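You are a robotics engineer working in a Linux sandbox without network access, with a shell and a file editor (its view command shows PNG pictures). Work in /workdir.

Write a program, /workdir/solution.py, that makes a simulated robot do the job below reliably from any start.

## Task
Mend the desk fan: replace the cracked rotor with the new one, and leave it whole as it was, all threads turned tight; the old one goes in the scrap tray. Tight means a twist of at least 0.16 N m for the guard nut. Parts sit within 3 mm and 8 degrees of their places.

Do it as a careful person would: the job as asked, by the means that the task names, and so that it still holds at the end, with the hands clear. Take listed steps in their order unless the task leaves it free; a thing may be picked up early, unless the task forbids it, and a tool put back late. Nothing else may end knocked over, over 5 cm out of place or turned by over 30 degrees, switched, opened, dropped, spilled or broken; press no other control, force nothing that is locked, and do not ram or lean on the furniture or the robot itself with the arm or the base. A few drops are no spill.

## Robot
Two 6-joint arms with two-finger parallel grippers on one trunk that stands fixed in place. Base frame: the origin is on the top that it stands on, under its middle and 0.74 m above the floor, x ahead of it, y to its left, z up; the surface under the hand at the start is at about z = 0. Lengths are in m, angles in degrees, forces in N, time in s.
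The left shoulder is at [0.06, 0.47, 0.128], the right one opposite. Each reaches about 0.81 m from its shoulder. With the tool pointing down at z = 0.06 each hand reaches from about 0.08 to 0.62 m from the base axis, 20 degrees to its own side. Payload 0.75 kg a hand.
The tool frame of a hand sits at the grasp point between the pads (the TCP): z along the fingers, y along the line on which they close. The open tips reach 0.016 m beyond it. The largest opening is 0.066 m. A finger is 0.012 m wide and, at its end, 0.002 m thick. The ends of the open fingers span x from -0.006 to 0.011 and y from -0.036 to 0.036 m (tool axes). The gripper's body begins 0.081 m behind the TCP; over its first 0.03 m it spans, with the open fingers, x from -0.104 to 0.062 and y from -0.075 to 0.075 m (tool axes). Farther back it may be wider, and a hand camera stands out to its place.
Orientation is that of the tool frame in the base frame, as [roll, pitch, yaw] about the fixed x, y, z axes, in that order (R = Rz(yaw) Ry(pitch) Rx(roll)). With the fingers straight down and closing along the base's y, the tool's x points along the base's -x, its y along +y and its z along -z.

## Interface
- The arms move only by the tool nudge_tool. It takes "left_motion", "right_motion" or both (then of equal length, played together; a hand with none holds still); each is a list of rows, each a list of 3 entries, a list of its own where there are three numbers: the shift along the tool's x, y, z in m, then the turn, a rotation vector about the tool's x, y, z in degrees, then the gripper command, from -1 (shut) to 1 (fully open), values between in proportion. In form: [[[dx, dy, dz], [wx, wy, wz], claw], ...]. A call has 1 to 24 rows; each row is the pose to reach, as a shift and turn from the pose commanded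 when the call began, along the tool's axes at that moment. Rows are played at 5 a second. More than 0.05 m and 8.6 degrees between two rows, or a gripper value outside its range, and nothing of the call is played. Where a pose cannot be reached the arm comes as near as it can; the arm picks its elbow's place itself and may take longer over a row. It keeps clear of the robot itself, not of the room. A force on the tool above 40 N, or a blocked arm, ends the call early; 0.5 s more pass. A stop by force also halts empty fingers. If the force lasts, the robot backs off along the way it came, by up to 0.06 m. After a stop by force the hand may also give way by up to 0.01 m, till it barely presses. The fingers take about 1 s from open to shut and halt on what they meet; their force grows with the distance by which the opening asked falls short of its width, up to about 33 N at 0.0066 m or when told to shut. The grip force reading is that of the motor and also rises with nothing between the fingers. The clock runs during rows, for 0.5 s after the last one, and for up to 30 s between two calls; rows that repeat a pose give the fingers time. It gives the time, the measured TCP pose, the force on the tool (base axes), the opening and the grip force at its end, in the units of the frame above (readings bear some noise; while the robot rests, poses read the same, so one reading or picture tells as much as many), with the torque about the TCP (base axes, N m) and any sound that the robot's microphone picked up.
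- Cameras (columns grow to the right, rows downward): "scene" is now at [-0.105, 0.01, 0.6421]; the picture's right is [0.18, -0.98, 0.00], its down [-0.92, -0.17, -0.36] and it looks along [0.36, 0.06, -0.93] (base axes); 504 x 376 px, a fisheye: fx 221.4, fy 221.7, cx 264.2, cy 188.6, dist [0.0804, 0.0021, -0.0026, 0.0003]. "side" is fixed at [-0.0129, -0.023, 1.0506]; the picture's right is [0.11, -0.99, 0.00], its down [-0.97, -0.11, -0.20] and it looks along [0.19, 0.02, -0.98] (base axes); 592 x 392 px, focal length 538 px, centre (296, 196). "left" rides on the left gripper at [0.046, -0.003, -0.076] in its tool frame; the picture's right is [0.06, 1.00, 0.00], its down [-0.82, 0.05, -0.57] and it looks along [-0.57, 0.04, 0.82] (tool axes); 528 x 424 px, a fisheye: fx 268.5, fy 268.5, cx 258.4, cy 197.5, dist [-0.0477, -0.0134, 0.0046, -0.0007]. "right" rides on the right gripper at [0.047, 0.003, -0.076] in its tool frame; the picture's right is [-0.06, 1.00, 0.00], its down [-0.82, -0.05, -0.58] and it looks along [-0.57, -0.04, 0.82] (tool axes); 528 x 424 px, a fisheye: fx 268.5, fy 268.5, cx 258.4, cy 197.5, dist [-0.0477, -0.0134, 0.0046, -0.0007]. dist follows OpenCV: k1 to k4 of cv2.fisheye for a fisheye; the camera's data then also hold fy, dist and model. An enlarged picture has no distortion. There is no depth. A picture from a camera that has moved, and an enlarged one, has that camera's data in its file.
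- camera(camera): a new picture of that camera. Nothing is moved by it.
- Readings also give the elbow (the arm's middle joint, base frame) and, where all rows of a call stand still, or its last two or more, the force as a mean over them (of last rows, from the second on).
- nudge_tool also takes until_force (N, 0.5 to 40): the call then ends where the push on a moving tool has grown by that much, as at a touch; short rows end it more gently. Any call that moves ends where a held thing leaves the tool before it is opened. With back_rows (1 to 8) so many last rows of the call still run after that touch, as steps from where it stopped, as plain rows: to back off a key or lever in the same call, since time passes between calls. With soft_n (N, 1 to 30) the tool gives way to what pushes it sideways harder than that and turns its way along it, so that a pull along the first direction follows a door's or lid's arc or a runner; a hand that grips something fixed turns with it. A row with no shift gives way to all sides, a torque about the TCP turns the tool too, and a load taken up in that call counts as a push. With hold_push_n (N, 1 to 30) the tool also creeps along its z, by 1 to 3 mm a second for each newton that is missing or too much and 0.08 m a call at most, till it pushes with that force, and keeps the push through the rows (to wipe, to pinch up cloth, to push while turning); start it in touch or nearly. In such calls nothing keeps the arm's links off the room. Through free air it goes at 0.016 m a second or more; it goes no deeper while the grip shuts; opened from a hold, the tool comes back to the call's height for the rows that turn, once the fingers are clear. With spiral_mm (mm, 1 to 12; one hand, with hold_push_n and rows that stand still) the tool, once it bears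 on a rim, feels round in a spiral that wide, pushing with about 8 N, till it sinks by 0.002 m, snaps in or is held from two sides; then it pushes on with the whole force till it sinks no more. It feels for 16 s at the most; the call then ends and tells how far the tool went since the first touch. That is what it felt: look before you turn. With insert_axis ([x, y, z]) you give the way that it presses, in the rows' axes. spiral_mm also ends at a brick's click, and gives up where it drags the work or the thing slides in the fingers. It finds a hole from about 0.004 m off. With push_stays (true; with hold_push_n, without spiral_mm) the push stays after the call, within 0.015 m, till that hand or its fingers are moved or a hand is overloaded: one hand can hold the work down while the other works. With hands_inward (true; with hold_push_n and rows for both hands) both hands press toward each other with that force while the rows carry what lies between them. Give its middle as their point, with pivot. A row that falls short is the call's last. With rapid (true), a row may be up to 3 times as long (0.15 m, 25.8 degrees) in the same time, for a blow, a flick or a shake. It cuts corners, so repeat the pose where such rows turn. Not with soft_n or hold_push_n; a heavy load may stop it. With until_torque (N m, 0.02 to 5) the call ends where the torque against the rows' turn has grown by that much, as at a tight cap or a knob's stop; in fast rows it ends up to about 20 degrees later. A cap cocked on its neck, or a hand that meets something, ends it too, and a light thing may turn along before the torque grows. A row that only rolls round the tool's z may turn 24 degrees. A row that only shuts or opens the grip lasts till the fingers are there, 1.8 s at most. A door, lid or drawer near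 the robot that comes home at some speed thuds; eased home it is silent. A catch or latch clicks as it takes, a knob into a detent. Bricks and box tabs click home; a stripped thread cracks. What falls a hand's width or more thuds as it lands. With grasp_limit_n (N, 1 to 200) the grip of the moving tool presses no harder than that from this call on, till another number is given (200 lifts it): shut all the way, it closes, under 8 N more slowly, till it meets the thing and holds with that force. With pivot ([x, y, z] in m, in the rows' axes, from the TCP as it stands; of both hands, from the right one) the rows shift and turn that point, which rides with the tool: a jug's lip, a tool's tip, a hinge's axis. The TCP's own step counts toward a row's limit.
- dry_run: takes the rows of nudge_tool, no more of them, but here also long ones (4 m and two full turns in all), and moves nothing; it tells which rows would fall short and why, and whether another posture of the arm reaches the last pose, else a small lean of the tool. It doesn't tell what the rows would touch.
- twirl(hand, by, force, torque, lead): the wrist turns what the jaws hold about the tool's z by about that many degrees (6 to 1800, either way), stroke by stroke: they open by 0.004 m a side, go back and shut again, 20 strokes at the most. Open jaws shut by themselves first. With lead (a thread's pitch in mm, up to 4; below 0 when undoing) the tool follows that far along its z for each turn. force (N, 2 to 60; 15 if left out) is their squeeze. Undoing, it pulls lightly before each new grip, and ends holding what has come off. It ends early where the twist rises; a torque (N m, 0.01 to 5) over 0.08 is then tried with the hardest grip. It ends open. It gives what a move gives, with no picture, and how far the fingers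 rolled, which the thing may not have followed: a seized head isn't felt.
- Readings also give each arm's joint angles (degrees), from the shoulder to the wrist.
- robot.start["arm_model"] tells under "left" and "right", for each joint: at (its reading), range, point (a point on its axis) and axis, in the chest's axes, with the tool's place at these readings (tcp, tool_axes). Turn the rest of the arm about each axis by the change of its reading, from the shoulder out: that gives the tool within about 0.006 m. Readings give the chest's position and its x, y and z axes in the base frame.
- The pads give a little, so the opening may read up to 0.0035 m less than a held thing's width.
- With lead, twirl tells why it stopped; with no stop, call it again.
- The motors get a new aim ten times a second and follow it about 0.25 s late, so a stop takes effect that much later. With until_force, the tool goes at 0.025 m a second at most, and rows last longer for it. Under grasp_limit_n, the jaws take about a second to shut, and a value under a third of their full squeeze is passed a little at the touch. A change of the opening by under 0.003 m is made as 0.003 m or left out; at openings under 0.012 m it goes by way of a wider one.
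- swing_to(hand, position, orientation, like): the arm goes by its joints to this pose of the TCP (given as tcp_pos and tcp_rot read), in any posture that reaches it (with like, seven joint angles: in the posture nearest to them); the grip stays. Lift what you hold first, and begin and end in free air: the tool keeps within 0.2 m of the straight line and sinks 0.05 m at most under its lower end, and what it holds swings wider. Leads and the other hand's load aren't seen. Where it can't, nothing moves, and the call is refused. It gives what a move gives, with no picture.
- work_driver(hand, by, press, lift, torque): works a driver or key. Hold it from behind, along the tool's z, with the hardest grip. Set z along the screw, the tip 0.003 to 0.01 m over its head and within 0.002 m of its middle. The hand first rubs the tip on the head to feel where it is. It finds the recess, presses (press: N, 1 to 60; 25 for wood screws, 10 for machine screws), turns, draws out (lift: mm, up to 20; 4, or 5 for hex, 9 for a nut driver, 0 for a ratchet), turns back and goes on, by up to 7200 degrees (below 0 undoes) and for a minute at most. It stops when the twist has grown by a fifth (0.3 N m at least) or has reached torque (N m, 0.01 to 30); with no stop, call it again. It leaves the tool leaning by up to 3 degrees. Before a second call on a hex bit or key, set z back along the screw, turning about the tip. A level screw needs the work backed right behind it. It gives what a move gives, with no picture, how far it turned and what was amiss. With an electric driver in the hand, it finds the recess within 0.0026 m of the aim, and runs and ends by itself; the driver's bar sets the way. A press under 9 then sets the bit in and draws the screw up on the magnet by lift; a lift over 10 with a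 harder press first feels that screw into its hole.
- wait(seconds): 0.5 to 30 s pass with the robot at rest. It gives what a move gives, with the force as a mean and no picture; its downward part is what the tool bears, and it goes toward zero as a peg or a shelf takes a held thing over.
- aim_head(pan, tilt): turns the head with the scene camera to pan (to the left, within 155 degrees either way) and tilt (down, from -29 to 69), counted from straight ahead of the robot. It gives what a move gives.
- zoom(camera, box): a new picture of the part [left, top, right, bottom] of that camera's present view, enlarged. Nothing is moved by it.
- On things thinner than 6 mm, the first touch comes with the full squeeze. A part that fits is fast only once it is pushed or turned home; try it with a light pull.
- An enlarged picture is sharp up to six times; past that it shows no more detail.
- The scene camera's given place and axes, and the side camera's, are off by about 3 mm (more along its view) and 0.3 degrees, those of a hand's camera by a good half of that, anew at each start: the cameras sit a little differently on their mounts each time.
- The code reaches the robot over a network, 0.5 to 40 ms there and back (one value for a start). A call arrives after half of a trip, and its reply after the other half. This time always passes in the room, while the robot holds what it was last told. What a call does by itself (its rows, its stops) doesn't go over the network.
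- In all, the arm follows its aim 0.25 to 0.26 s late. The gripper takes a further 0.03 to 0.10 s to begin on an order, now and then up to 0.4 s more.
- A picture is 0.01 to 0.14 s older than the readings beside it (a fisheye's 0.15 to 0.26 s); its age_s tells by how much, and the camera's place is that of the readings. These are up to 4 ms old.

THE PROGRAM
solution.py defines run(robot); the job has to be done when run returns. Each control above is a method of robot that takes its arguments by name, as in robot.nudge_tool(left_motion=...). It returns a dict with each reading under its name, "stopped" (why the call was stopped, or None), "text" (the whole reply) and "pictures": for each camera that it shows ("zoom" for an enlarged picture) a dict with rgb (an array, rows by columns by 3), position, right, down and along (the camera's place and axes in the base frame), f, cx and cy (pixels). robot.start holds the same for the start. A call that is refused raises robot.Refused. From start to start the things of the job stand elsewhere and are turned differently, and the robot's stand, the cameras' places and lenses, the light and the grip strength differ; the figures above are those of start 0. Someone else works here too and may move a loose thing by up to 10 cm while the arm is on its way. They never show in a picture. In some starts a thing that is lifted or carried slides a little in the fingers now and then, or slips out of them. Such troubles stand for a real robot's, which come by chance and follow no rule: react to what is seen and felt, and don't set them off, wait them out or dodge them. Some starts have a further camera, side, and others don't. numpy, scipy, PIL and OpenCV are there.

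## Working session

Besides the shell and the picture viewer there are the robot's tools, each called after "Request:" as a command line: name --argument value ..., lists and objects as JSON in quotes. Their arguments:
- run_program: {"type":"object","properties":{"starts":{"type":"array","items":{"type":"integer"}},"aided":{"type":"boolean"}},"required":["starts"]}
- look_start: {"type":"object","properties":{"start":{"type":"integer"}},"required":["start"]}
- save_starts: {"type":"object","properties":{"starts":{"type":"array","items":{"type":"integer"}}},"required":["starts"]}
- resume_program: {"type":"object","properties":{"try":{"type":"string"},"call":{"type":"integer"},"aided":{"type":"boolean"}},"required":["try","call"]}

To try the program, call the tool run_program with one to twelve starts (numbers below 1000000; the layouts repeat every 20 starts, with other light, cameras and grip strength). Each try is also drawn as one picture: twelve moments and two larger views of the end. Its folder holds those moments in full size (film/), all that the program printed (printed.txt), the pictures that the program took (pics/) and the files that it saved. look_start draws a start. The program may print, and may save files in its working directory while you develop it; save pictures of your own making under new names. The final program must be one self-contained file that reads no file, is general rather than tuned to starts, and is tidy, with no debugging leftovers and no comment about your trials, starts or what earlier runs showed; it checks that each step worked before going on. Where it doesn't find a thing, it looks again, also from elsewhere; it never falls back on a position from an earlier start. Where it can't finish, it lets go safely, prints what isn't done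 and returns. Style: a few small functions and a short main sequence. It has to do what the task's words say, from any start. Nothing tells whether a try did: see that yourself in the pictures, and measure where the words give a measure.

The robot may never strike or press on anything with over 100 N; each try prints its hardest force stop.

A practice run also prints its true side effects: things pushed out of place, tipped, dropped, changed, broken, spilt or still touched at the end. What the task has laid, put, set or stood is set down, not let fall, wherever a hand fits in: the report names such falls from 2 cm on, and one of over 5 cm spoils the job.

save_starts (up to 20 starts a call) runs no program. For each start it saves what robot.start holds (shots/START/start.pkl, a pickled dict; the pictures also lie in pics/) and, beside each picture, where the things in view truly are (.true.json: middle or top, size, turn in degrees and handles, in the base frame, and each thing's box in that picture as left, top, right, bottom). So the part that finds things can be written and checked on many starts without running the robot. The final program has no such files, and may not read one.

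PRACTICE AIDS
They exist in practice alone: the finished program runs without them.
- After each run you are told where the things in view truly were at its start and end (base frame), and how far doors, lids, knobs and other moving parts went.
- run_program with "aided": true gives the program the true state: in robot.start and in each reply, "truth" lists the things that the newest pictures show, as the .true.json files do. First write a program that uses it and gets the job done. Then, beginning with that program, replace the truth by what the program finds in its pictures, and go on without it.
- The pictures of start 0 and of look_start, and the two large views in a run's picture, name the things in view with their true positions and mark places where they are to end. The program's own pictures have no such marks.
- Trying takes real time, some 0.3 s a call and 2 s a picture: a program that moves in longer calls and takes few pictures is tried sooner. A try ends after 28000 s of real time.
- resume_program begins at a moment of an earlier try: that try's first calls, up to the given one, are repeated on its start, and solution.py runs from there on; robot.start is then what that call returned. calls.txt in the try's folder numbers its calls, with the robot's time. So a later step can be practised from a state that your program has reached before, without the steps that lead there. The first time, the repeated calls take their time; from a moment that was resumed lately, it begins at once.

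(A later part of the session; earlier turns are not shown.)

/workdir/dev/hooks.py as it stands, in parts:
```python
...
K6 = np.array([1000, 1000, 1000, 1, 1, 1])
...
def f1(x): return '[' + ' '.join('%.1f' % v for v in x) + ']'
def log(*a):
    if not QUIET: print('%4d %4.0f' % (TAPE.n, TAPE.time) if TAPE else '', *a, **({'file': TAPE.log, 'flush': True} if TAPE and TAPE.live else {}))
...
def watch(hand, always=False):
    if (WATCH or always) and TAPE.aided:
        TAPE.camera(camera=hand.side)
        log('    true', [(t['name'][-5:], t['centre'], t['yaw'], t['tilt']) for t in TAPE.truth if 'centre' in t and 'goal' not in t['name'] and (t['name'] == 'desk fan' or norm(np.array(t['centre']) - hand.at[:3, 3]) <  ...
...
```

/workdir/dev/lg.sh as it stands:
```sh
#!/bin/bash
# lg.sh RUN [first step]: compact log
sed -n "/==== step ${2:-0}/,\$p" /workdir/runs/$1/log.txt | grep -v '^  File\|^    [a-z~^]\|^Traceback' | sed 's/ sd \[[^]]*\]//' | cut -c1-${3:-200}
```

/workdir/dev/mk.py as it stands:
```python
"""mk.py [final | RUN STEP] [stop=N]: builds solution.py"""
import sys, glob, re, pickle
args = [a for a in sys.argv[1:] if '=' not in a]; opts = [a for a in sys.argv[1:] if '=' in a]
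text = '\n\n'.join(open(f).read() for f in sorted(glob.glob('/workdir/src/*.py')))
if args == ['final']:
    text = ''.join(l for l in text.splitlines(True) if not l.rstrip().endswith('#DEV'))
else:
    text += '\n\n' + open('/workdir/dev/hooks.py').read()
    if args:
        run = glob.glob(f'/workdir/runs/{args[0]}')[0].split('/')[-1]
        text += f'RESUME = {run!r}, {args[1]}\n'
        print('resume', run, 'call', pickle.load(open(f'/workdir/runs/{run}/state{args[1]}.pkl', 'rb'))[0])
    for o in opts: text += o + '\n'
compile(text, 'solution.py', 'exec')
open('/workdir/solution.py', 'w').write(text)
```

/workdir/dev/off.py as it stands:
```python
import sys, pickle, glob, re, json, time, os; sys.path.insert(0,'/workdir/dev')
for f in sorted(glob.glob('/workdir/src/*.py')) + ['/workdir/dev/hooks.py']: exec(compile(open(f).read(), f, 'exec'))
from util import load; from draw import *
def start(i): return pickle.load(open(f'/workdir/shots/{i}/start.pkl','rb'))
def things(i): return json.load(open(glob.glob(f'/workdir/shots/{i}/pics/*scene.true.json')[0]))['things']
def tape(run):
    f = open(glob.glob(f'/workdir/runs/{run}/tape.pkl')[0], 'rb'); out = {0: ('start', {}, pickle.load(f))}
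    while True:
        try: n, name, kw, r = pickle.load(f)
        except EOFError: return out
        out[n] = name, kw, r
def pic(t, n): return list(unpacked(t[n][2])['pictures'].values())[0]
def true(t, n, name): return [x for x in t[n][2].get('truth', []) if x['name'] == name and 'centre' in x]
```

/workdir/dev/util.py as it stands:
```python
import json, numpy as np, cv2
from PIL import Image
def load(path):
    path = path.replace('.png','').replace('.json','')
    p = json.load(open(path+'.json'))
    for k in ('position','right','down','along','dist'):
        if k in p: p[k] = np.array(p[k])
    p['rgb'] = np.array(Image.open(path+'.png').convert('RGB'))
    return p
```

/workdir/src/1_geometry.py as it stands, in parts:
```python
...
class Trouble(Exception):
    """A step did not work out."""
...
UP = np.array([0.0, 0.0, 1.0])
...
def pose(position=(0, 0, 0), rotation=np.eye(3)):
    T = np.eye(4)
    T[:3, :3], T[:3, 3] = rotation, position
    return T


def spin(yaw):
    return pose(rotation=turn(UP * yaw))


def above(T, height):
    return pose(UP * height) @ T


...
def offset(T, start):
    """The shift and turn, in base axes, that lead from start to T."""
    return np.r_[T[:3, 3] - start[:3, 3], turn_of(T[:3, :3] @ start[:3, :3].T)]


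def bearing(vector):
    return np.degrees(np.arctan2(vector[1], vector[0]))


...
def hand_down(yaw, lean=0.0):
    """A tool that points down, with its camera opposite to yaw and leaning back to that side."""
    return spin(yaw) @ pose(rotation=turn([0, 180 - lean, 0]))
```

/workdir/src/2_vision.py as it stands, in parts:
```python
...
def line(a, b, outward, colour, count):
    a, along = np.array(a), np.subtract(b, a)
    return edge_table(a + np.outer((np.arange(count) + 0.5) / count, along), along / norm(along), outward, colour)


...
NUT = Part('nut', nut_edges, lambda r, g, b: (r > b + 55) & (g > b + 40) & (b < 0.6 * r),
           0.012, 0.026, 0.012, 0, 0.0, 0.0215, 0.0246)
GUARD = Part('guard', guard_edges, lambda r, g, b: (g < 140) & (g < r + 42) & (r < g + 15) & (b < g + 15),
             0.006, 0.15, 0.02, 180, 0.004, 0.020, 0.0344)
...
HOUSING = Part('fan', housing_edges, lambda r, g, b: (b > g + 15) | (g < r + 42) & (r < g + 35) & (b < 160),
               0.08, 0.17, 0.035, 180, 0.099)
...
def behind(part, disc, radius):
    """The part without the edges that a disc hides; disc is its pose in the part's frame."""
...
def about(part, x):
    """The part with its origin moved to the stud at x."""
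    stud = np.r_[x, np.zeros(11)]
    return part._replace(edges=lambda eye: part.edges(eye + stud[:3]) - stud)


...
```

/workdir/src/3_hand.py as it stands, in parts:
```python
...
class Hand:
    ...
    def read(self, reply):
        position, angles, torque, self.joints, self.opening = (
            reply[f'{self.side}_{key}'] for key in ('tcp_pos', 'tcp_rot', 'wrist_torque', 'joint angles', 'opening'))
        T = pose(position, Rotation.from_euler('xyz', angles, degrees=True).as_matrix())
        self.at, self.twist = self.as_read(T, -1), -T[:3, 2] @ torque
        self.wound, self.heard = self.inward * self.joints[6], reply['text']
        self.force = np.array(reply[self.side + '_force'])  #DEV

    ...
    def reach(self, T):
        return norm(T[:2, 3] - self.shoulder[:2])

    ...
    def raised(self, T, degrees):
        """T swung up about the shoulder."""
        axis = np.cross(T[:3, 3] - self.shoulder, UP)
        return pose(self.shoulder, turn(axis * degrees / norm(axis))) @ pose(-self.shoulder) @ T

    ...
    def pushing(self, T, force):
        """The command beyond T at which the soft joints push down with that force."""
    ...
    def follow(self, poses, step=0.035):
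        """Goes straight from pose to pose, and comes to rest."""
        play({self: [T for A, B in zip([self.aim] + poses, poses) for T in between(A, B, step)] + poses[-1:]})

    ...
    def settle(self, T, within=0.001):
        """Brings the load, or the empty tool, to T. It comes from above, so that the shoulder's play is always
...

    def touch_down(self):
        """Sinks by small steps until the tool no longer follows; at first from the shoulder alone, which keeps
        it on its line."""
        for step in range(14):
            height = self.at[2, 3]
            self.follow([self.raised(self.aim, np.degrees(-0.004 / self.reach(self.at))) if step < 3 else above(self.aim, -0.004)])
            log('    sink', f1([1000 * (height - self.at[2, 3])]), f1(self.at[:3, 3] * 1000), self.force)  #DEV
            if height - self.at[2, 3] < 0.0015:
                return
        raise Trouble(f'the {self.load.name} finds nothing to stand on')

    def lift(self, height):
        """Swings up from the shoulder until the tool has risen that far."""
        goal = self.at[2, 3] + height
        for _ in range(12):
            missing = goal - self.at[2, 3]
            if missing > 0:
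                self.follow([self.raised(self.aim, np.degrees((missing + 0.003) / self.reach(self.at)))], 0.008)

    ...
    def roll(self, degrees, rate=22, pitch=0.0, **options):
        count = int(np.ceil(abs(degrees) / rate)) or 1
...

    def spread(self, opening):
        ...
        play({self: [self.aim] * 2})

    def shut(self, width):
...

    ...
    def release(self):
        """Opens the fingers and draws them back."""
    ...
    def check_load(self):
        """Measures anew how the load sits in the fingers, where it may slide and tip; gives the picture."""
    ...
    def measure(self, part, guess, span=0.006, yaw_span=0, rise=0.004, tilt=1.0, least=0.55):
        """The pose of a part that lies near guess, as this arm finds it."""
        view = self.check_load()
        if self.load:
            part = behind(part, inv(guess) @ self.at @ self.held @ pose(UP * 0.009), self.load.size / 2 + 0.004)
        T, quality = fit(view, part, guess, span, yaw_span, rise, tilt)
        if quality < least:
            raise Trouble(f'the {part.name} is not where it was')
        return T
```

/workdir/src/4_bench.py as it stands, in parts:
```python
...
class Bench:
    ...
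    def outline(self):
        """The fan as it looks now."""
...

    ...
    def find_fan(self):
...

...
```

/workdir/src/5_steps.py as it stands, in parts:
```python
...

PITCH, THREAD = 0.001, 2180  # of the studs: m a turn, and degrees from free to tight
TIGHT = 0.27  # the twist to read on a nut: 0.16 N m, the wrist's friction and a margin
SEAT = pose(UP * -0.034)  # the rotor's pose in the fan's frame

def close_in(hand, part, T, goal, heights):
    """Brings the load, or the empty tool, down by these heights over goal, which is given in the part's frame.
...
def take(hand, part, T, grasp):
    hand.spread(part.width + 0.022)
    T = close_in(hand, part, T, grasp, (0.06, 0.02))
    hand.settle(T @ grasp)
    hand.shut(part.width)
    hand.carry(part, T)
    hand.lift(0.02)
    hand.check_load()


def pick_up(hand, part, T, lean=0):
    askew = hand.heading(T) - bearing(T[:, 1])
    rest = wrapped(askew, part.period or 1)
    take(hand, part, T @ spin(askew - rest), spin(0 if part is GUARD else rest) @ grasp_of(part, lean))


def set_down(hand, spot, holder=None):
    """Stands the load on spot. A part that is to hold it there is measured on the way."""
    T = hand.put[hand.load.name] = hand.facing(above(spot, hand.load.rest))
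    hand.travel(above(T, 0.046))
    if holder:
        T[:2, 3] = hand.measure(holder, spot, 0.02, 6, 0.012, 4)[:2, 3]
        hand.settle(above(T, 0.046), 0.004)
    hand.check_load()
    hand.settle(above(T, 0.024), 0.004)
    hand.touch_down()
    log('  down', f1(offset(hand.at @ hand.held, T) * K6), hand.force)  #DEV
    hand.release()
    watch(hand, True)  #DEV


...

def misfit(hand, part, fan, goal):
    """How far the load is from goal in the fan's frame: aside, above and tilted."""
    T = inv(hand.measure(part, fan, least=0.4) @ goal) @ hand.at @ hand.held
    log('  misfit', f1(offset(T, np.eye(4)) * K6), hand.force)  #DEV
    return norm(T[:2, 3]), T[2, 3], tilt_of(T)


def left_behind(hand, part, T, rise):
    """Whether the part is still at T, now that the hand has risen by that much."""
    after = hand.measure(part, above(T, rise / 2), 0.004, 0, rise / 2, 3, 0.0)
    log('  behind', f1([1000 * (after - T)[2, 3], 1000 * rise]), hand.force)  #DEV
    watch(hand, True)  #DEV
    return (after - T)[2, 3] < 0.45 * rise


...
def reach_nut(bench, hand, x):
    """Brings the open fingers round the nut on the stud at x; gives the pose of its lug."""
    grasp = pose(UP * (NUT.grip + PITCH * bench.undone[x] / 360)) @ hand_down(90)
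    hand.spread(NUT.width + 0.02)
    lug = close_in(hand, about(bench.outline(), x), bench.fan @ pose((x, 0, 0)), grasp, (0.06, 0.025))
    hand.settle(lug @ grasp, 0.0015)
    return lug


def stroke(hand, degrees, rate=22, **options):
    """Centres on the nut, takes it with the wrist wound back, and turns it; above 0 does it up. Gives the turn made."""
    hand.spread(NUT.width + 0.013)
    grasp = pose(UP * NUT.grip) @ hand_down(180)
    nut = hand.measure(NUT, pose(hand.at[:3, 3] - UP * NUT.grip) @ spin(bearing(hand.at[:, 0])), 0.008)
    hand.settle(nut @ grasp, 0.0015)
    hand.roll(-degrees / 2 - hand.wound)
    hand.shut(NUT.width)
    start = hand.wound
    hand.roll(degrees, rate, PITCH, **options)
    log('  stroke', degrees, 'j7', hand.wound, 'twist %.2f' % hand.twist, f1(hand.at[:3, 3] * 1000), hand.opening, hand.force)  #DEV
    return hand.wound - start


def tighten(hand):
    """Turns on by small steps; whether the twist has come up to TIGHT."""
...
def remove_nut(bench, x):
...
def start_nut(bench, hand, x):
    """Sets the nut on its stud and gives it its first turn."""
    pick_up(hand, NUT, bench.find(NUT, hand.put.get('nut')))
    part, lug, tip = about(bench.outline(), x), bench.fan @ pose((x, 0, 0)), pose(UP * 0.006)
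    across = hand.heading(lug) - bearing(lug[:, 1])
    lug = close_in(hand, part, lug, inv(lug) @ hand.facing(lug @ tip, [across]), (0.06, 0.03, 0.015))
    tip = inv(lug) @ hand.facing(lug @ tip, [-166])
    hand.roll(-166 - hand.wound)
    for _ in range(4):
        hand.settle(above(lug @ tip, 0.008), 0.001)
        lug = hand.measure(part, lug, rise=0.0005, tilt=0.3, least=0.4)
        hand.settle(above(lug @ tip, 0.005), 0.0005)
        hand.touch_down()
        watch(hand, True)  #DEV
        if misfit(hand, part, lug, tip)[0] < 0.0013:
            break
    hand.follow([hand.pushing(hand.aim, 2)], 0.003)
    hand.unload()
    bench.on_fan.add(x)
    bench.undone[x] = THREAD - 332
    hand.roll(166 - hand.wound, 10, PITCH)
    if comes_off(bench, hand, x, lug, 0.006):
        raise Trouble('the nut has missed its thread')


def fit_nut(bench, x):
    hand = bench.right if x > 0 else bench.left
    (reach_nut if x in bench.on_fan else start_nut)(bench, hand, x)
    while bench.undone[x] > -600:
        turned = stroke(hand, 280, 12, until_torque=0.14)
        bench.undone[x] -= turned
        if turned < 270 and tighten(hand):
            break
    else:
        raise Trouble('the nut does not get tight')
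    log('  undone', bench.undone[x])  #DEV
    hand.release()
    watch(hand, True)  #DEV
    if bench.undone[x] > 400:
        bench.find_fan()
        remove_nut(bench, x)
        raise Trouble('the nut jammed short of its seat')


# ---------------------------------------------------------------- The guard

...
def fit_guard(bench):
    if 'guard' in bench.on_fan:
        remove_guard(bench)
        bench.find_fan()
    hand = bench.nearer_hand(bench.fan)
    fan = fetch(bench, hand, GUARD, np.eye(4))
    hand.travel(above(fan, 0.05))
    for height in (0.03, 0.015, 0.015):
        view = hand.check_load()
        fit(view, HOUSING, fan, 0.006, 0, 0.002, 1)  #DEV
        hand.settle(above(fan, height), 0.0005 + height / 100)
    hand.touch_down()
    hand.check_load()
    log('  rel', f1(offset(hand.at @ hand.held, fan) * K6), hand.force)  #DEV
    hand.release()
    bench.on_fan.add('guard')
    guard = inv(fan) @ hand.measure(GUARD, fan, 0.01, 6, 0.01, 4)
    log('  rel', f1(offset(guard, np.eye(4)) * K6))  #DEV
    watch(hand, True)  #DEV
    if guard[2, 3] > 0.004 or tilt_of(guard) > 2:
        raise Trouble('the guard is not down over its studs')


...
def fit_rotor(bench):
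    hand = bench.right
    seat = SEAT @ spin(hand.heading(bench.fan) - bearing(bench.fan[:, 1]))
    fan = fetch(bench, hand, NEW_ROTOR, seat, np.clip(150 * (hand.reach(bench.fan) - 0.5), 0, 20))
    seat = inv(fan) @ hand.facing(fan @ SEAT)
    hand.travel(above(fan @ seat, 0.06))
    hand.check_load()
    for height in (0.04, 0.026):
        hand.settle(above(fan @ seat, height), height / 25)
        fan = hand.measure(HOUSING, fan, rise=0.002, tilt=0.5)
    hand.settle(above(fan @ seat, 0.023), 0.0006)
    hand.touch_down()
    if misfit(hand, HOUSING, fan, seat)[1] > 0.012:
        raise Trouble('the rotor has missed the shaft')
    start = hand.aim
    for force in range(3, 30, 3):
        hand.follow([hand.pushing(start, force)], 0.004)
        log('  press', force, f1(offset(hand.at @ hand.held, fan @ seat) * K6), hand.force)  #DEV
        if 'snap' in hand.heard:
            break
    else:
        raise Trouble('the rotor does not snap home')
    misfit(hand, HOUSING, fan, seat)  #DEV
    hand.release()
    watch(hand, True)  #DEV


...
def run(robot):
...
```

```bash
cd /workdir; cat > /tmp/a.py <<'E'
exec(open('/workdir/dev/off.py').read())
def show(run,which):
    t=tape(run); L=open(f'/workdir/runs/{run}/log.txt').read().split('\n')
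    n1=[int(l.split()[0]) for l in L if '  undone' in l][which]; side=('right','left')[which]
    n0=n1
    while t[n0][0]!='camera' or n1-n0<3: n0-=1
    if run.endswith('t2') and which: n0-=24
    print(run,side)
    for n in range(n0,n1+1):
        name,kw,r=t[n]
        if name!='nudge_tool': continue
        f=true(t,n,'desk fan'); nut=min(true(t,n,'guard nut'),key=lambda x:norm(np.array(x['centre'])-r[side+'_tcp_pos']))
        print(n,'j7 %.0f'%r[side+'_joint angles'][6],'tq %.2f'%r[side+'_wrist_torque'][2],f1(r[side+'_force']),'z %.1f'%(r[side+'_tcp_pos'][2]*1000),r[side+'_opening'],r[side+'_finger_force'],f and (f[0]['centre'],f[0]['yaw'],f[0]['tilt']),nut['centre'][2],nut['yaw'])
show('040_start2',1); show('040_start2',0); show('040_start19',1)
E
python3 /tmp/a.py; for r in 0 1 2 19; do dev/lg.sh 040_start$r 5 100 | sed '/step 6/q' | grep 'fit fan\|rel' | tail -5; done
```

```text
040_start2 left
659 j7 140 tq -0.02 [-2.8 3.6 1.5] z 120.8 0.0248 30.0 ([0.277, -0.085, 0.053], -114.0, 0) 0.108 25.0
660 j7 -140 tq 0.02 [4.5 -5.4 8.5] z 120.3 0.0248 29.6 ([0.278, -0.085, 0.053], -114.0, 0) 0.108 106.0
661 j7 -140 tq 0.05 [-0.4 3.2 1.3] z 120.2 0.0378 0.1 ([0.278, -0.085, 0.053], -114.0, 0) 0.108 106.0
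663 j7 -140 tq 0.03 [-8.9 17.7 -3.2] z 121.6 0.0378 0.1 ([0.278, -0.085, 0.053], -114.0, 0) 0.108 106.0
664 j7 139 tq 0.00 [-0.9 1.4 2.5] z 117.6 0.0378 0.1 ([0.278, -0.085, 0.053], -114.0, 0) 0.108 106.0
665 j7 140 tq -0.03 [-2.1 2.4 0.9] z 117.5 0.0246 29.9 ([0.278, -0.085, 0.053], -115.0, 0) 0.108 105.0
666 j7 -130 tq -0.17 [12.6 -21.1 9.9] z 116.8 0.0246 29.3 ([0.278, -0.085, 0.053], -115.0, 0) 0.107 -165.0
667 j7 -130 tq 0.15 [8.3 -15.8 7.4] z 116.9 0.0246 30.0 ([0.278, -0.085, 0.053], -115.0, 0) 0.107 -165.0
668 j7 -132 tq 0.16 [3.1 -6.7 1.7] z 116.9 0.0246 30.0 ([0.278, -0.085, 0.053], -115.0, 0) 0.107 -167.0
669 j7 -134 tq 0.17 [2.6 -6.5 2.0] z 116.9 0.0246 29.0 ([0.278, -0.085, 0.053], -115.0, 0) 0.107 -169.0
670 j7 -136 tq 0.20 [7.5 -15.2 6.4] z 116.8 0.0246 29.9 ([0.278, -0.085, 0.053], -115.0, 0) 0.107 -171.0
671 j7 -138 tq 0.13 [8.3 -16.0 6.3] z 116.8 0.0246 30.7 ([0.278, -0.085, 0.053], -115.0, 0) 0.107 -173.0
672 j7 -140 tq 0.14 [8.6 -17.0 8.1] z 116.8 0.0246 29.9 ([0.278, -0.085, 0.053], -115.0, 0) 0.107 -175.0
673 j7 -142 tq 0.18 [8.6 -15.5 6.6] z 116.8 0.0246 30.2 ([0.278, -0.085, 0.053], -115.0, 0) 0.107 -177.0
674 j7 -144 tq 0.17 [-12.8 22.3 -10.4] z 117.2 0.0246 29.9 ([0.278, -0.085, 0.053], -115.0, 0) 0.107 -179.0
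675 j7 -146 tq 0.21 [-3.3 6.0 -2.7] z 117.3 0.0246 29.4 ([0.278, -0.084, 0.053], -115.0, 0) 0.107 179.0
676 j7 -148 tq 0.18 [-2.9 5.4 -2.3] z 117.2 0.0246 30.3 ([0.278, -0.085, 0.053], -116.0, 0) 0.107 177.0
677 j7 -150 tq 0.18 [6.7 -10.5 3.0] z 116.9 0.0246 30.3 ([0.278, -0.085, 0.053], -116.0, 0) 0.107 175.0
678 j7 -152 tq 0.19 [8.8 -14.9 8.0] z 116.8 0.0246 30.1 ([0.278, -0.085, 0.053], -116.0, 0) 0.107 173.0
679 j7 -154 tq 0.16 [8.0 -14.4 6.1] z 116.8 0.0246 30.1 ([0.278, -0.085, 0.053], -116.0, 0) 0.107 171.0
680 j7 -156 tq 0.21 [8.2 -15.8 7.7] z 116.8 0.0246 30.8 ([0.278, -0.085, 0.053], -116.0, 0) 0.107 169.0
681 j7 -158 tq 0.20 [-9.5 16.6 -8.3] z 116.9 0.0246 29.9 ([0.278, -0.085, 0.053], -116.0, 0) 0.107 168.0
682 j7 -158 tq 0.00 [-8.2 15.9 -6.0] z 117.5 0.0376 0.0 ([0.278, -0.084, 0.053], -116.0, 0) 0.107 167.0
684 j7 -157 tq 0.04 [-6.4 11.4 -0.3] z 135.5 0.0376 0.2 ([0.278, -0.084, 0.053], -116.0, 0) 0.107 167.0
685 j7 -158 tq 0.02 [-8.8 15.4 -2.5] z 126.9 0.0376 0.1 ([0.278, -0.084, 0.053], -116.0, 0) 0.107 167.0
686 j7 -158 tq 0.00 [-13.8 21.8 -5.6] z 124.7 0.0376 0.0 ([0.278, -0.084, 0.053], -116.0, 0) 0.107 167.0
687 j7 -158 tq 0.05 [3.1 -6.7 6.0] z 127.3 0.0376 0.1 ([0.278, -0.084, 0.053], -116.0, 0) 0.107 167.0
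688 j7 -158 tq 0.06 [-4.7 6.5 0.9] z 127.7 0.0376 0.1 ([0.278, -0.084, 0.053], -116.0, 0) 0.107 167.0
689 j7 -158 tq 0.00 [-9.2 16.8 -3.6] z 126.9 0.0376 0.1 ([0.278, -0.084, 0.053], -116.0, 0) 0.107 167.0
690 j7 139 tq -0.04 [1.8 -2.9 3.4] z 123.4 0.0376 0.1 ([0.278, -0.084, 0.053], -116.0, 0) 0.107 167.0
691 j7 140 tq -0.06 [-3.2 5.3 0.1] z 123.3 0.0246 29.8 ([0.279, -0.084, 0.053], -116.0, 0) 0.107 167.0
692 j7 -20 tq -0.23 [11.8 -19.9 10.2] z 122.7 0.0243 30.2 ([0.281, -0.084, 0.053], -118.0, 0) 0.106 4.0
693 j7 -20 tq 0.30 [3.4 -5.7 2.7] z 122.7 0.0242 29.8 ([0.281, -0.084, 0.053], -118.0, 0) 0.106 4.0
040_start2 right
556 j7 140 tq 0.02 [0.8 -1.0 5.8] z 123.3 0.0379 0.1 ([0.277, -0.094, 0.053], -107.0, 0) 0.107 -143.0
557 j7 -139 tq 0.04 [0.7 -1.3 2.5] z 120.7 0.0379 0.0 ([0.277, -0.094, 0.053], -107.0, 0) 0.107 -143.0
558 j7 -140 tq -0.05 [-3.3 -3.9 0.1] z 120.8 0.0246 30.6 ([0.276, -0.094, 0.053], -105.0, 0) 0.107 -141.0
559 j7 30 tq -0.21 [-2.8 -1.9 -1.1] z 120.3 0.0245 30.1 ([0.274, -0.096, 0.053], -106.0, 0) 0.107 45.0
560 j7 30 tq 0.13 [-2.5 -4.7 -4.1] z 120.4 0.0243 29.9 ([0.274, -0.096, 0.053], -106.0, 0) 0.107 45.0
561 j7 32 tq 0.34 [-0.3 -0.2 0.8] z 120.4 0.0243 30.6 ([0.274, -0.096, 0.053], -107.0, 0) 0.107 43.0
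040_start19 left
603 j7 -140 tq -0.04 [-1.2 16.0 -2.8] z 119.2 0.0374 0.0 ([0.195, -0.083, 0.053], -40.0, 0) 0.107 -69.0
604 j7 140 tq 0.03 [-0.9 9.7 0.3] z 118.8 0.0374 0.2 ([0.195, -0.083, 0.053], -40.0, 0) 0.107 -69.0
605 j7 140 tq 0.00 [-3.4 12.7 0.1] z 118.7 0.0246 28.7 ([0.196, -0.084, 0.053], -39.0, 0) 0.107 -69.0
606 j7 -31 tq -0.24 [-0.1 1.1 -0.2] z 118.0 0.0246 29.0 ([0.196, -0.085, 0.053], -38.0, 0) 0.107 117.0
607 j7 -30 tq 0.26 [-1.7 0.6 0.4] z 118.0 0.0246 29.2 ([0.196, -0.085, 0.053], -38.0, 0) 0.107 117.0
608 j7 -32 tq 0.23 [1.1 -4.5 2.1] z 117.9 0.0246 28.7 ([0.196, -0.087, 0.053], -39.0, 0) 0.106 115.0
609 j7 -34 tq 0.25 [2.0 -6.1 3.1] z 117.9 0.0246 28.6 ([0.196, -0.087, 0.053], -39.0, 0) 0.106 113.0
610 j7 -36 tq 0.41 [0.7 -3.7 1.6] z 118.1 0.0246 29.0 ([0.195, -0.089, 0.053], -41.0, 0) 0.106 112.0
 367  543   fit fan r q 0.60 n 164 d [-0.1 0.2 -0.5 -0.1 0.3 0.2] at [179.2 -24.4 97.7] y-92 t0.3 TR
 370  548   fit fan r q 0.62 n 151 d [0.1 -0.0 -0.1 0.3 0.3 0.0] at [179.4 -24.6 98.1] y-92 t0.3 TRU
 372  550   fit fan r q 0.44 n 146 d [0.1 -0.0 1.4 -0.0 -1.7 -0.1] at [179.4 -24.6 99.6] y-92 t1.8 T
 377  554   rel [0.1 0.9 2.5 -1.1 0.3 0.0] [0.2 3.  8.5]
 385  561   rel [-0.8 -0.0 0.7 -0.1 0.0 0.6]
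 453  681   fit fan l q 0.77 n 165 d [0.5 -0.2 -0.1 0.1 -0.1 -0.1] at [300.8 6.4 99.4] y-114 t0.0 TR
 457  688   fit fan l q 0.68 n 152 d [0.0 -0.1 0.2 -0.1 0.0 -0.0] at [300.3 6.5 99.8] y-114 t0.2 TRU
 459  690   fit fan l q 0.50 n 146 d [-0.2 -0.0 1.3 -0.7 -1.8 0.2] at [300.1 6.6 100.8] y-114 t1.9 T
 462  692   rel [0.3 -1.1 9.1 0.5 0.3 0.1] [ 3.5 -5.   6.1]
 470  700   rel [-0.0 0.3 1.3 -0.1 0.2 -0.5]
 451  673   fit fan r q 0.67 n 157 d [-0.1 0.0 -1.1 -0.1 0.0 0.2] at [276.8 -83.2 100.0] y-110 t0.4 
 454  678   fit fan r q 0.66 n 151 d [0.3 -0.1 0.1 0.2 0.2 0.1] at [277.2 -83.3 101.1] y-110 t0.4 TR
 457  682   fit fan r q 0.58 n 144 d [0.2 0.3 0.2 0.1 0.3 -0.1] at [277.2 -82.9 101.2] y-110 t0.5 TR
 462  686   rel [0.0 -0.1 3.4 -1.1 0.6 0.1] [-0.7 -3.2  8.3]
 469  693   rel [0.2 -0.1 1.5 -0.1 0.2 0.7]
 368  546   fit fan r q 0.66 n 158 d [-0.1 0.1 -0.1 -0.0 -0.2 0.3] at [194.3 -77.1 101.4] y-45 t0.2 
 373  554   fit fan r q 0.65 n 150 d [0.4 0.1 -0.0 -0.0 0.2 0.1] at [194.8 -77.1 101.5] y-45 t0.2 TR
 379  565   fit fan r q 0.58 n 143 d [0.1 0.2 0.0 0.1 0.1 -0.0] at [194.5 -77.0 101.6] y-45 t0.1 TRU
 384  569   rel [-0.0 0.7 2.8 -1.2 0.2 -0.1] [-1.1 -2.8  5.8]
 391  576   rel [-0.6 0.1 1.1 0.0 0.4 0.5]
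```

```bash
cd /workdir; python3 - <<'E'
p='src/3_hand.py'; s=open(p).read()
old=s[s.index("    def touch_down("):s.index("    def lift(")]
new='''    def touch_down(self, stalls=2):
        """Sinks by small steps until the tool stalls that often in a row; at first from the shoulder alone, which
        keeps it on its line."""
        heights = [self.at[2, 3]]
        for step in range(16):
            self.follow([self.raised(self.aim, np.degrees(-0.004 / self.reach(self.at))) if step < 3 else above(self.aim, -0.004)])
            heights.append(self.at[2, 3])
            log('    sink', f1([1000 * (heights[-2] - heights[-1])]), f1(self.at[:3, 3] * 1000), self.force)  #DEV
            if len(heights) > stalls and heights[-1 - stalls] - heights[-1] < 0.0012 * stalls:
                return
        raise Trouble(f'the {self.load.name} finds nothing to stand on')

'''
s=s.replace(old,new)
s=s.replace("""        if self.load:
            part = behind(""","""        if self.load and self.load is not GUARD:
            part = behind(""")
open(p,'w').write(s)

p='src/5_steps.py'; s=open(p).read()
old=s[s.index("def misfit("):s.index("def left_behind(")]
new='''def land(hand, part, T, goal, height, stalls):
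    """Lowers the load from that height onto goal, anew if it is seen to rest aside or too high; gives the part's pose."""
    for _ in range(4):
        hand.settle(above(T @ goal, height + 0.003), 0.0012)
        T = hand.measure(part, T, rise=0.001, tilt=0.3, least=0.4)
        hand.settle(above(T @ goal, height), 0.0007)
        for _ in range(3):
            hand.touch_down(stalls)
            T = hand.measure(part, T, rise=0.001, tilt=0.3, least=0.4)
            miss = (inv(T @ goal) @ hand.at @ hand.held)[:3, 3]
            log('  misfit', f1(miss * 1000), hand.force)  #DEV
            watch(hand, True)  #DEV
            if norm(miss[:2]) > 0.0014:
                break
            if miss[2] < 0.0025:
                return T
    raise Trouble(f'the {hand.load.name} does not go on')


'''
s=s.replace(old,new)
old=s[s.index("    hand.spread(NUT.width + 0.013)\n"):s.index("    start = hand.wound")]
new='''    hand.spread(NUT.width + 0.013)
    nut = hand.at[:3, 3] - UP * NUT.grip
    hand.follow([hand.raised(hand.aim, 2.5)])
    hand.roll(-degrees / 2 - hand.wound)
    nut = hand.measure(NUT, pose(nut) @ spin(bearing(hand.at[:, 0])), 0.008)
    hand.settle(above(nut, NUT.grip) @ hand_down(180), 0.0012)
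    hand.shut(NUT.width)
'''
s=s.replace(old,new)
s=s.replace("""    lug = close_in(hand, about(bench.outline(), x), bench.fan @ pose((x, 0, 0)), grasp, (0.06, 0.025))
    hand.settle(lug @ grasp, 0.0015)""","""    lug = close_in(hand, about(bench.outline(), x), bench.fan @ pose((x, 0, 0)), grasp, (0.06, 0.025))
    hand.settle(lug @ grasp, 0.003)""")
old=s[s.index("    for _ in range(4):\n        hand.settle(above(lug @ tip"):s.index("    hand.follow([hand.pushing(hand.aim, 2)]")]
s=s.replace(old,"    lug = land(hand, part, lug, tip, 0.005, 1)\n")
old=s[s.index("    while bench.undone[x] > -600:"):s.index("# ---------------------------------------------------------------- The guard")]
new='''    snags = 0
    while snags < 3 and bench.undone[x] > -600:
        turned = stroke(hand, 280, 12, until_torque=0.14)
        bench.undone[x] -= turned
        if turned < 270 and bench.undone[x] < SEATED and tighten(hand):
            log('  undone', bench.undone[x])  #DEV
            hand.release()
            watch(hand, True)  #DEV
            return
        snags += turned < 140
    if bench.undone[x] > SEATED:
        hand.release()
        bench.find_fan()
        remove_nut(bench, x)
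    raise Trouble('the nut does not get tight on its seat')


'''
s=s.replace(old,new)
s=s.replace("PITCH, THREAD = 0.001, 2180  # of the studs: m a turn, and degrees from free to tight\n","PITCH, THREAD = 0.001, 2180  # of the studs: m a turn, and degrees from free to tight\nSEATED = 90  # a nut that stops with more degrees than this to go has snagged\n")
old=s[s.index("    for height in (0.03, 0.015, 0.015):"):s.index("    hand.release()\n    bench.on_fan.add('guard')")]
new='''    hand.check_load()
    hand.settle(above(fan, 0.03), 0.001)
    fan = hand.measure(HOUSING, fan, 0.004, 0, 0.001, 0.3, 0.45)
    hand.settle(above(fan, 0.015), 0.0007)
    hand.touch_down()
    hand.check_load()
    log('  rel', f1(offset(hand.at @ hand.held, fan) * K6), hand.force)  #DEV
    if (hand.at @ hand.held - fan)[2, 3] > 0.007:
        raise Trouble('the guard stands on its studs')
'''
s=s.replace(old,new)
old=s[s.index("    for height in (0.04, 0.026):"):s.index("    start = hand.aim\n    for force in range(3, 30, 3)")]
new='''    hand.settle(above(fan @ seat, 0.04), 0.002)
    fan = hand.measure(HOUSING, fan, rise=0.002, tilt=0.5)
    fan = land(hand, HOUSING, fan, seat, 0.023, 2)
'''
s=s.replace(old,new)
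s=s.replace("""    misfit(hand, HOUSING, fan, seat)  #DEV
""","")
open(p,'w').write(s)
E
grep -n "0.0215" src/*; sed -i 's/0, 0.0, 0.0215, 0.0246)/0, 0.0, 0.0225, 0.0246)/' src/2_vision.py; python3 dev/mk.py
```

```text
src/2_vision.py:174:           0.012, 0.026, 0.012, 0, 0.0, 0.0215, 0.0246)
```

Request:
run_program --starts '[3,4,6,7,8,9,10,11]' --aided true

```text
start 3: the program ran to its end; ended at 330 s after 217 calls; force stops 0; side effects: none; picture: runs/041_start3/film.png
truly, at the start (base frame, m): desk fan middle [0.201, -0.033, 0.053], turned -74.0 degrees; fan guard middle [0.201, -0.033, 0.104], turned -74.0 degrees; new rotor middle [0.147, -0.27, 0.014], turned -13.0 degrees; guard nut middle [0.177, 0.054, 0.106], turned -74.0 degrees; guard nut middle [0.226, -0.119, 0.106], turned -74.0 degrees; cracked rotor middle [0.2, -0.035, 0.078], turned -74.0 degrees; scrap tray top [0.199, 0.239, 0.004], turned -123.0 degrees; leaflet middle [0.51, 0.028, 0.133], turned -97.0 degrees; scrap tray middle [0.199, 0.239, 0.015], turned -123.0 degrees
truly, at the end (base frame, m): desk fan middle [0.254, -0.04, 0.053], turned -111.0 degrees; fan guard middle [0.254, -0.04, 0.104], turned -111.0 degrees; new rotor middle [0.161, -0.339, 0.014], turned -77.0 degrees; guard nut middle [0.286, 0.044, 0.106], turned -111.0 degrees; guard nut middle [0.245, -0.112, 0.107], turned 108.0 degrees; cracked rotor middle [0.251, -0.041, 0.078], turned -111.0 degrees; scrap tray top [0.199, 0.239, 0.004], turned -123.0 degrees; scrap tray middle [0.199, 0.239, 0.015], turned -123.0 degrees
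Trouble in taking the right nut off: the nut is still on its thread
Trouble in taking the right nut off: the nut is still on its thread
Trouble in taking the right nut off: the fan is not where it was
Trouble in taking the right nut off: the fan is not where it was
Trouble in taking the right nut off: the fan is not where it was
Not done: taking the right nut off, taking the left nut off, taking the guard off, scrapping the cracked rotor, fitting the new rotor, fitting the guard, doing up the right nut, doing up the left nut

start 4: the program ran to its end; ended at 482 s after 354 calls; force stops 0; side effects: none; picture: runs/041_start4/film.png
truly, at the start (base frame, m): desk fan middle [0.343, -0.041, 0.053], turned -76.0 degrees; fan guard middle [0.343, -0.041, 0.104], turned -76.0 degrees; new rotor middle [0.203, -0.321, 0.014], turned -124.0 degrees; guard nut middle [0.322, 0.046, 0.106], turned -76.0 degrees; guard nut middle [0.364, -0.129, 0.106], turned -76.0 degrees; cracked rotor middle [0.342, -0.043, 0.078], turned -76.0 degrees; scrap tray top [0.194, 0.219, 0.004], turned -109.0 degrees; scrap tray middle [0.194, 0.219, 0.015], turned -109.0 degrees; leaflet middle [0.587, -0.12, 0.133], turned -93.0 degrees
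truly, at the end (base frame, m): desk fan middle [0.378, -0.048, 0.053], turned -59.0 degrees; fan guard middle [0.156, -0.102, 0.009], turned -22.0 degrees; new rotor middle [0.203, -0.321, 0.014], turned -124.0 degrees; guard nut middle [0.374, 0.187, 0.008], turned -82.0 degrees; guard nut middle [0.337, -0.362, 0.008], turned -114.0 degrees; cracked rotor middle [0.378, -0.051, 0.078], turned -59.0 degrees; scrap tray top [0.194, 0.219, 0.004], turned -109.0 degrees; leaflet middle [0.587, -0.12, 0.133], turned -93.0 degrees
Trouble in scrapping the cracked rotor: out of reach
Trouble in clearing away: out of reach
Trouble in clearing away: out of reach
Trouble in clearing away: out of reach
Trouble in scrapping the cracked rotor: out of reach
Trouble in clearing away: out of reach
Trouble in clearing away: out of reach
Trouble in clearing away: out of reach
Trouble in scrapping the cracked rotor: out of reach
Trouble in clearing away: out of reach
Trouble in clearing away: out of reach
Trouble in clearing away: out of reach
Trouble in scrapping the cracked rotor: out of reach
Trouble in clearing away: out of reach
Trouble in clearing away: out of reach
Trouble in clearing away: out of reach
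Trouble in scrapping the cracked rotor: out of reach
Trouble in clearing away: out of reach
Trouble in clearing away: out of reach
Trouble in clearing away: out of reach
Not done: scrapping the cracked rotor, fitting the new rotor, fitting the guard, doing up the right nut, doing up the left nut

start 6: the program ran to its end; ended at 1229 s after 803 calls; force stops 0; side effects: none; picture: runs/041_start6/film.png
truly, at the start (base frame, m): desk fan middle [0.274, -0.044, 0.053], turned -140.0 degrees; fan guard middle [0.274, -0.044, 0.104], turned -140.0 degrees; new rotor middle [0.306, -0.29, 0.014], turned -31.0 degrees; guard nut middle [0.343, 0.014, 0.106], turned -140.0 degrees; guard nut middle [0.205, -0.102, 0.106], turned -140.0 degrees; cracked rotor middle [0.272, -0.044, 0.078], turned -140.0 degrees; scrap tray top [0.237, 0.246, 0.004], turned -123.0 degrees; leaflet middle [0.553, 0.049, 0.133], turned -87.0 degrees; scrap tray middle [0.237, 0.246, 0.015], turned -123.0 degrees
truly, at the end (base frame, m): desk fan middle [0.276, -0.022, 0.053], turned -139.0 degrees; fan guard middle [0.275, -0.023, 0.104], turned -139.0 degrees; new rotor middle [0.278, -0.024, 0.078], turned -3.0 degrees; guard nut middle [0.344, 0.037, 0.107], turned 4.0 degrees; guard nut middle [0.208, -0.081, 0.106], turned -13.0 degrees; cracked rotor middle [0.234, 0.248, 0.018], turned -143.0 degrees; scrap tray top [0.238, 0.244, 0.004], turned -123.0 degrees; scrap tray middle [0.238, 0.244, 0.015], turned -123.0 degrees
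Trouble in scrapping the cracked rotor: the cracked rotor has slipped
Trouble in clearing away: out of reach
Trouble in clearing away: out of reach
Trouble in clearing away: out of reach
Trouble in scrapping the cracked rotor: the cracked rotor is not to be seen
Trouble in clearing away: the cracked rotor has slipped
The fan is mended.

start 7: the program ran to its end; ended at 1053 s after 675 calls; force stops 0; side effects: none; picture: runs/041_start7/film.png
truly, at the start (base frame, m): desk fan middle [0.301, -0.021, 0.053], turned -90.0 degrees; fan guard middle [0.301, -0.021, 0.104], turned -90.0 degrees; new rotor middle [0.3, -0.237, 0.014], turned -80.0 degrees; guard nut middle [0.301, 0.069, 0.106], turned -90.0 degrees; guard nut middle [0.3, -0.111, 0.106], turned -90.0 degrees; cracked rotor middle [0.299, -0.023, 0.078], turned -90.0 degrees; scrap tray top [0.286, 0.254, 0.004], turned -111.0 degrees; leaflet middle [0.511, -0.151, 0.133], turned -88.0 degrees; scrap tray middle [0.286, 0.254, 0.015], turned -111.0 degrees
truly, at the end (base frame, m): desk fan middle [0.346, -0.038, 0.053], turned -76.0 degrees; fan guard middle [0.346, -0.038, 0.104], turned -76.0 degrees; new rotor middle [0.345, -0.04, 0.078], turned -60.0 degrees; guard nut middle [0.323, 0.049, 0.107], turned 51.0 degrees; guard nut middle [0.368, -0.125, 0.106], turned 40.0 degrees; cracked rotor middle [0.291, 0.254, 0.018], turned -80.0 degrees; scrap tray top [0.288, 0.253, 0.004], turned -111.0 degrees; scrap tray middle [0.288, 0.253, 0.015], turned -111.0 degrees; leaflet middle [0.511, -0.151, 0.133], turned -88.0 degrees
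The fan is mended.

start 8: the program ran to its end; ended at 1023 s after 644 calls; force stops 0; side effects: none; picture: runs/041_start8/film.png
truly, at the start (base frame, m): desk fan middle [0.206, 0.027, 0.053], turned -97.0 degrees; fan guard middle [0.206, 0.027, 0.104], turned -97.0 degrees; new rotor middle [0.168, -0.251, 0.014], turned -37.0 degrees; guard nut middle [0.216, 0.117, 0.106], turned -97.0 degrees; guard nut middle [0.196, -0.062, 0.106], turned -97.0 degrees; cracked rotor middle [0.204, 0.026, 0.078], turned -97.0 degrees; scrap tray top [0.265, 0.325, 0.004], turned -94.0 degrees; scrap tray middle [0.265, 0.325, 0.015], turned -94.0 degrees; leaflet middle [0.524, -0.015, 0.133], turned -96.0 degrees
truly, at the end (base frame, m): desk fan middle [0.223, 0.03, 0.053], turned -85.0 degrees; fan guard middle [0.223, 0.029, 0.104], turned -85.0 degrees; new rotor middle [0.224, 0.028, 0.078], turned -19.0 degrees; guard nut middle [0.215, 0.12, 0.106], turned 39.0 degrees; guard nut middle [0.231, -0.059, 0.107], turned 68.0 degrees; cracked rotor middle [0.262, 0.328, 0.018], turned -116.0 degrees; scrap tray top [0.265, 0.325, 0.004], turned -94.0 degrees; scrap tray middle [0.265, 0.325, 0.015], turned -94.0 degrees
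The fan is mended.

start 9: the program ran to its end; ended at 1000 s after 704 calls; force stops 0; side effects: none; picture: runs/041_start9/film.png
truly, at the start (base frame, m): desk fan middle [0.308, -0.007, 0.053], turned -62.0 degrees; fan guard middle [0.308, -0.007, 0.104], turned -62.0 degrees; new rotor middle [0.284, -0.256, 0.014], turned -79.0 degrees; guard nut middle [0.265, 0.072, 0.106], turned -62.0 degrees; guard nut middle [0.35, -0.087, 0.106], turned -62.0 degrees; cracked rotor middle [0.307, -0.01, 0.078], turned -62.0 degrees; scrap tray top [0.227, 0.279, 0.004], turned -98.0 degrees; scrap tray middle [0.227, 0.279, 0.015], turned -98.0 degrees; leaflet middle [0.586, 0.089, 0.133], turned -96.0 degrees
truly, at the end (base frame, m): desk fan middle [0.309, -0.01, 0.053], turned -63.0 degrees; fan guard middle [0.309, -0.009, 0.104], turned -63.0 degrees; new rotor middle [0.308, -0.012, 0.078], turned -59.0 degrees; guard nut middle [0.14, 0.134, 0.008], turned -75.0 degrees; guard nut middle [0.257, -0.233, 0.008], turned -74.0 degrees; cracked rotor middle [0.226, 0.285, 0.018], turned -136.0 degrees; scrap tray top [0.228, 0.277, 0.004], turned -98.0 degrees; scrap tray middle [0.228, 0.277, 0.015], turned -98.0 degrees
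Trouble in doing up the right nut: the fan is not where it was
Trouble in doing up the right nut: the fan is not where it was
Trouble in doing up the right nut: the fan is not where it was
Trouble in doing up the right nut: the fan is not where it was
Trouble in doing up the right nut: the fan is not where it was
Not done: doing up the right nut, doing up the left nut

start 10: the program ran to its end; ended at 389 s after 248 calls; force stops 0; side effects: df nut on the floor; picture: runs/041_start10/film.png
truly, at the start (base frame, m): desk fan middle [0.324, 0.072, 0.053], turned -89.0 degrees; fan guard middle [0.324, 0.072, 0.104], turned -89.0 degrees; new rotor middle [0.262, -0.215, 0.014], turned -103.0 degrees; guard nut middle [0.323, 0.162, 0.106], turned -89.0 degrees; guard nut middle [0.326, -0.018, 0.106], turned -89.0 degrees; cracked rotor middle [0.323, 0.07, 0.078], turned -89.0 degrees; scrap tray top [0.272, 0.305, 0.004], turned -85.0 degrees; scrap tray middle [0.272, 0.305, 0.015], turned -85.0 degrees; leaflet middle [0.554, 0.089, 0.133], turned -87.0 degrees
truly, at the end (base frame, m): 
Trouble in taking the right nut off: the nut is still on its thread
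Trouble in taking the right nut off: the nut is still on its thread
Trouble in taking the right nut off: the nut is not where it was
Trouble in taking the right nut off: the nut is not where it was
Trouble in taking the right nut off: the nut is not where it was
Not done: taking the right nut off, taking the left nut off, taking the guard off, scrapping the cracked rotor, fitting the new rotor, fitting the guard, doing up the right nut, doing up the left nut

start 11: the program ran to its end; ended at 496 s after 346 calls; force stops 0; side effects: none; picture: runs/041_start11/film.png
truly, at the start (base frame, m): desk fan middle [0.236, -0.013, 0.053], turned -46.0 degrees; fan guard middle [0.236, -0.013, 0.104], turned -46.0 degrees; new rotor middle [0.419, -0.299, 0.014], turned -150.0 degrees; guard nut middle [0.173, 0.052, 0.106], turned -46.0 degrees; guard nut middle [0.298, -0.078, 0.106], turned -46.0 degrees; cracked rotor middle [0.236, -0.015, 0.078], turned -46.0 degrees; scrap tray top [0.163, 0.232, 0.004], turned -88.0 degrees; leaflet middle [0.535, 0.104, 0.133], turned -97.0 degrees; scrap tray middle [0.163, 0.232, 0.015], turned -88.0 degrees
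truly, at the end (base frame, m): desk fan middle [0.233, -0.026, 0.053], turned -36.0 degrees; fan guard middle [0.07, -0.171, 0.009], turned 7.0 degrees; new rotor middle [0.419, -0.299, 0.014], turned -150.0 degrees; guard nut middle [-0.021, 0.188, 0.008], turned -68.0 degrees; guard nut middle [0.239, -0.237, 0.008], turned -51.0 degrees; cracked rotor middle [0.233, -0.028, 0.078], turned -36.0 degrees; scrap tray top [0.163, 0.232, 0.004], turned -88.0 degrees
Trouble in scrapping the cracked rotor: out of reach
Trouble in clearing away: out of reach
Trouble in clearing away: out of reach
Trouble in clearing away: out of reach
Trouble in scrapping the cracked rotor: out of reach
Trouble in clearing away: out of reach
Trouble in clearing away: out of reach
Trouble in clearing away: out of reach
Trouble in scrapping the cracked rotor: out of reach
Trouble in clearing away: out of reach
Trouble in clearing away: out of reach
Trouble in clearing away: out of reach
Trouble in scrapping the cracked rotor: out of reach
Trouble in clearing away: out of reach
Trouble in clearing away: out of reach
Trouble in clearing away: out of reach
Trouble in scrapping the cracked rotor: out of reach
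Trouble in clearing away: out of reach
Trouble in clearing away: out of reach
Trouble in clearing away: out of reach
Not done: scrapping the cracked rotor, fitting the new rotor, fitting the guard, doing up the right nut, doing up the left nut
```

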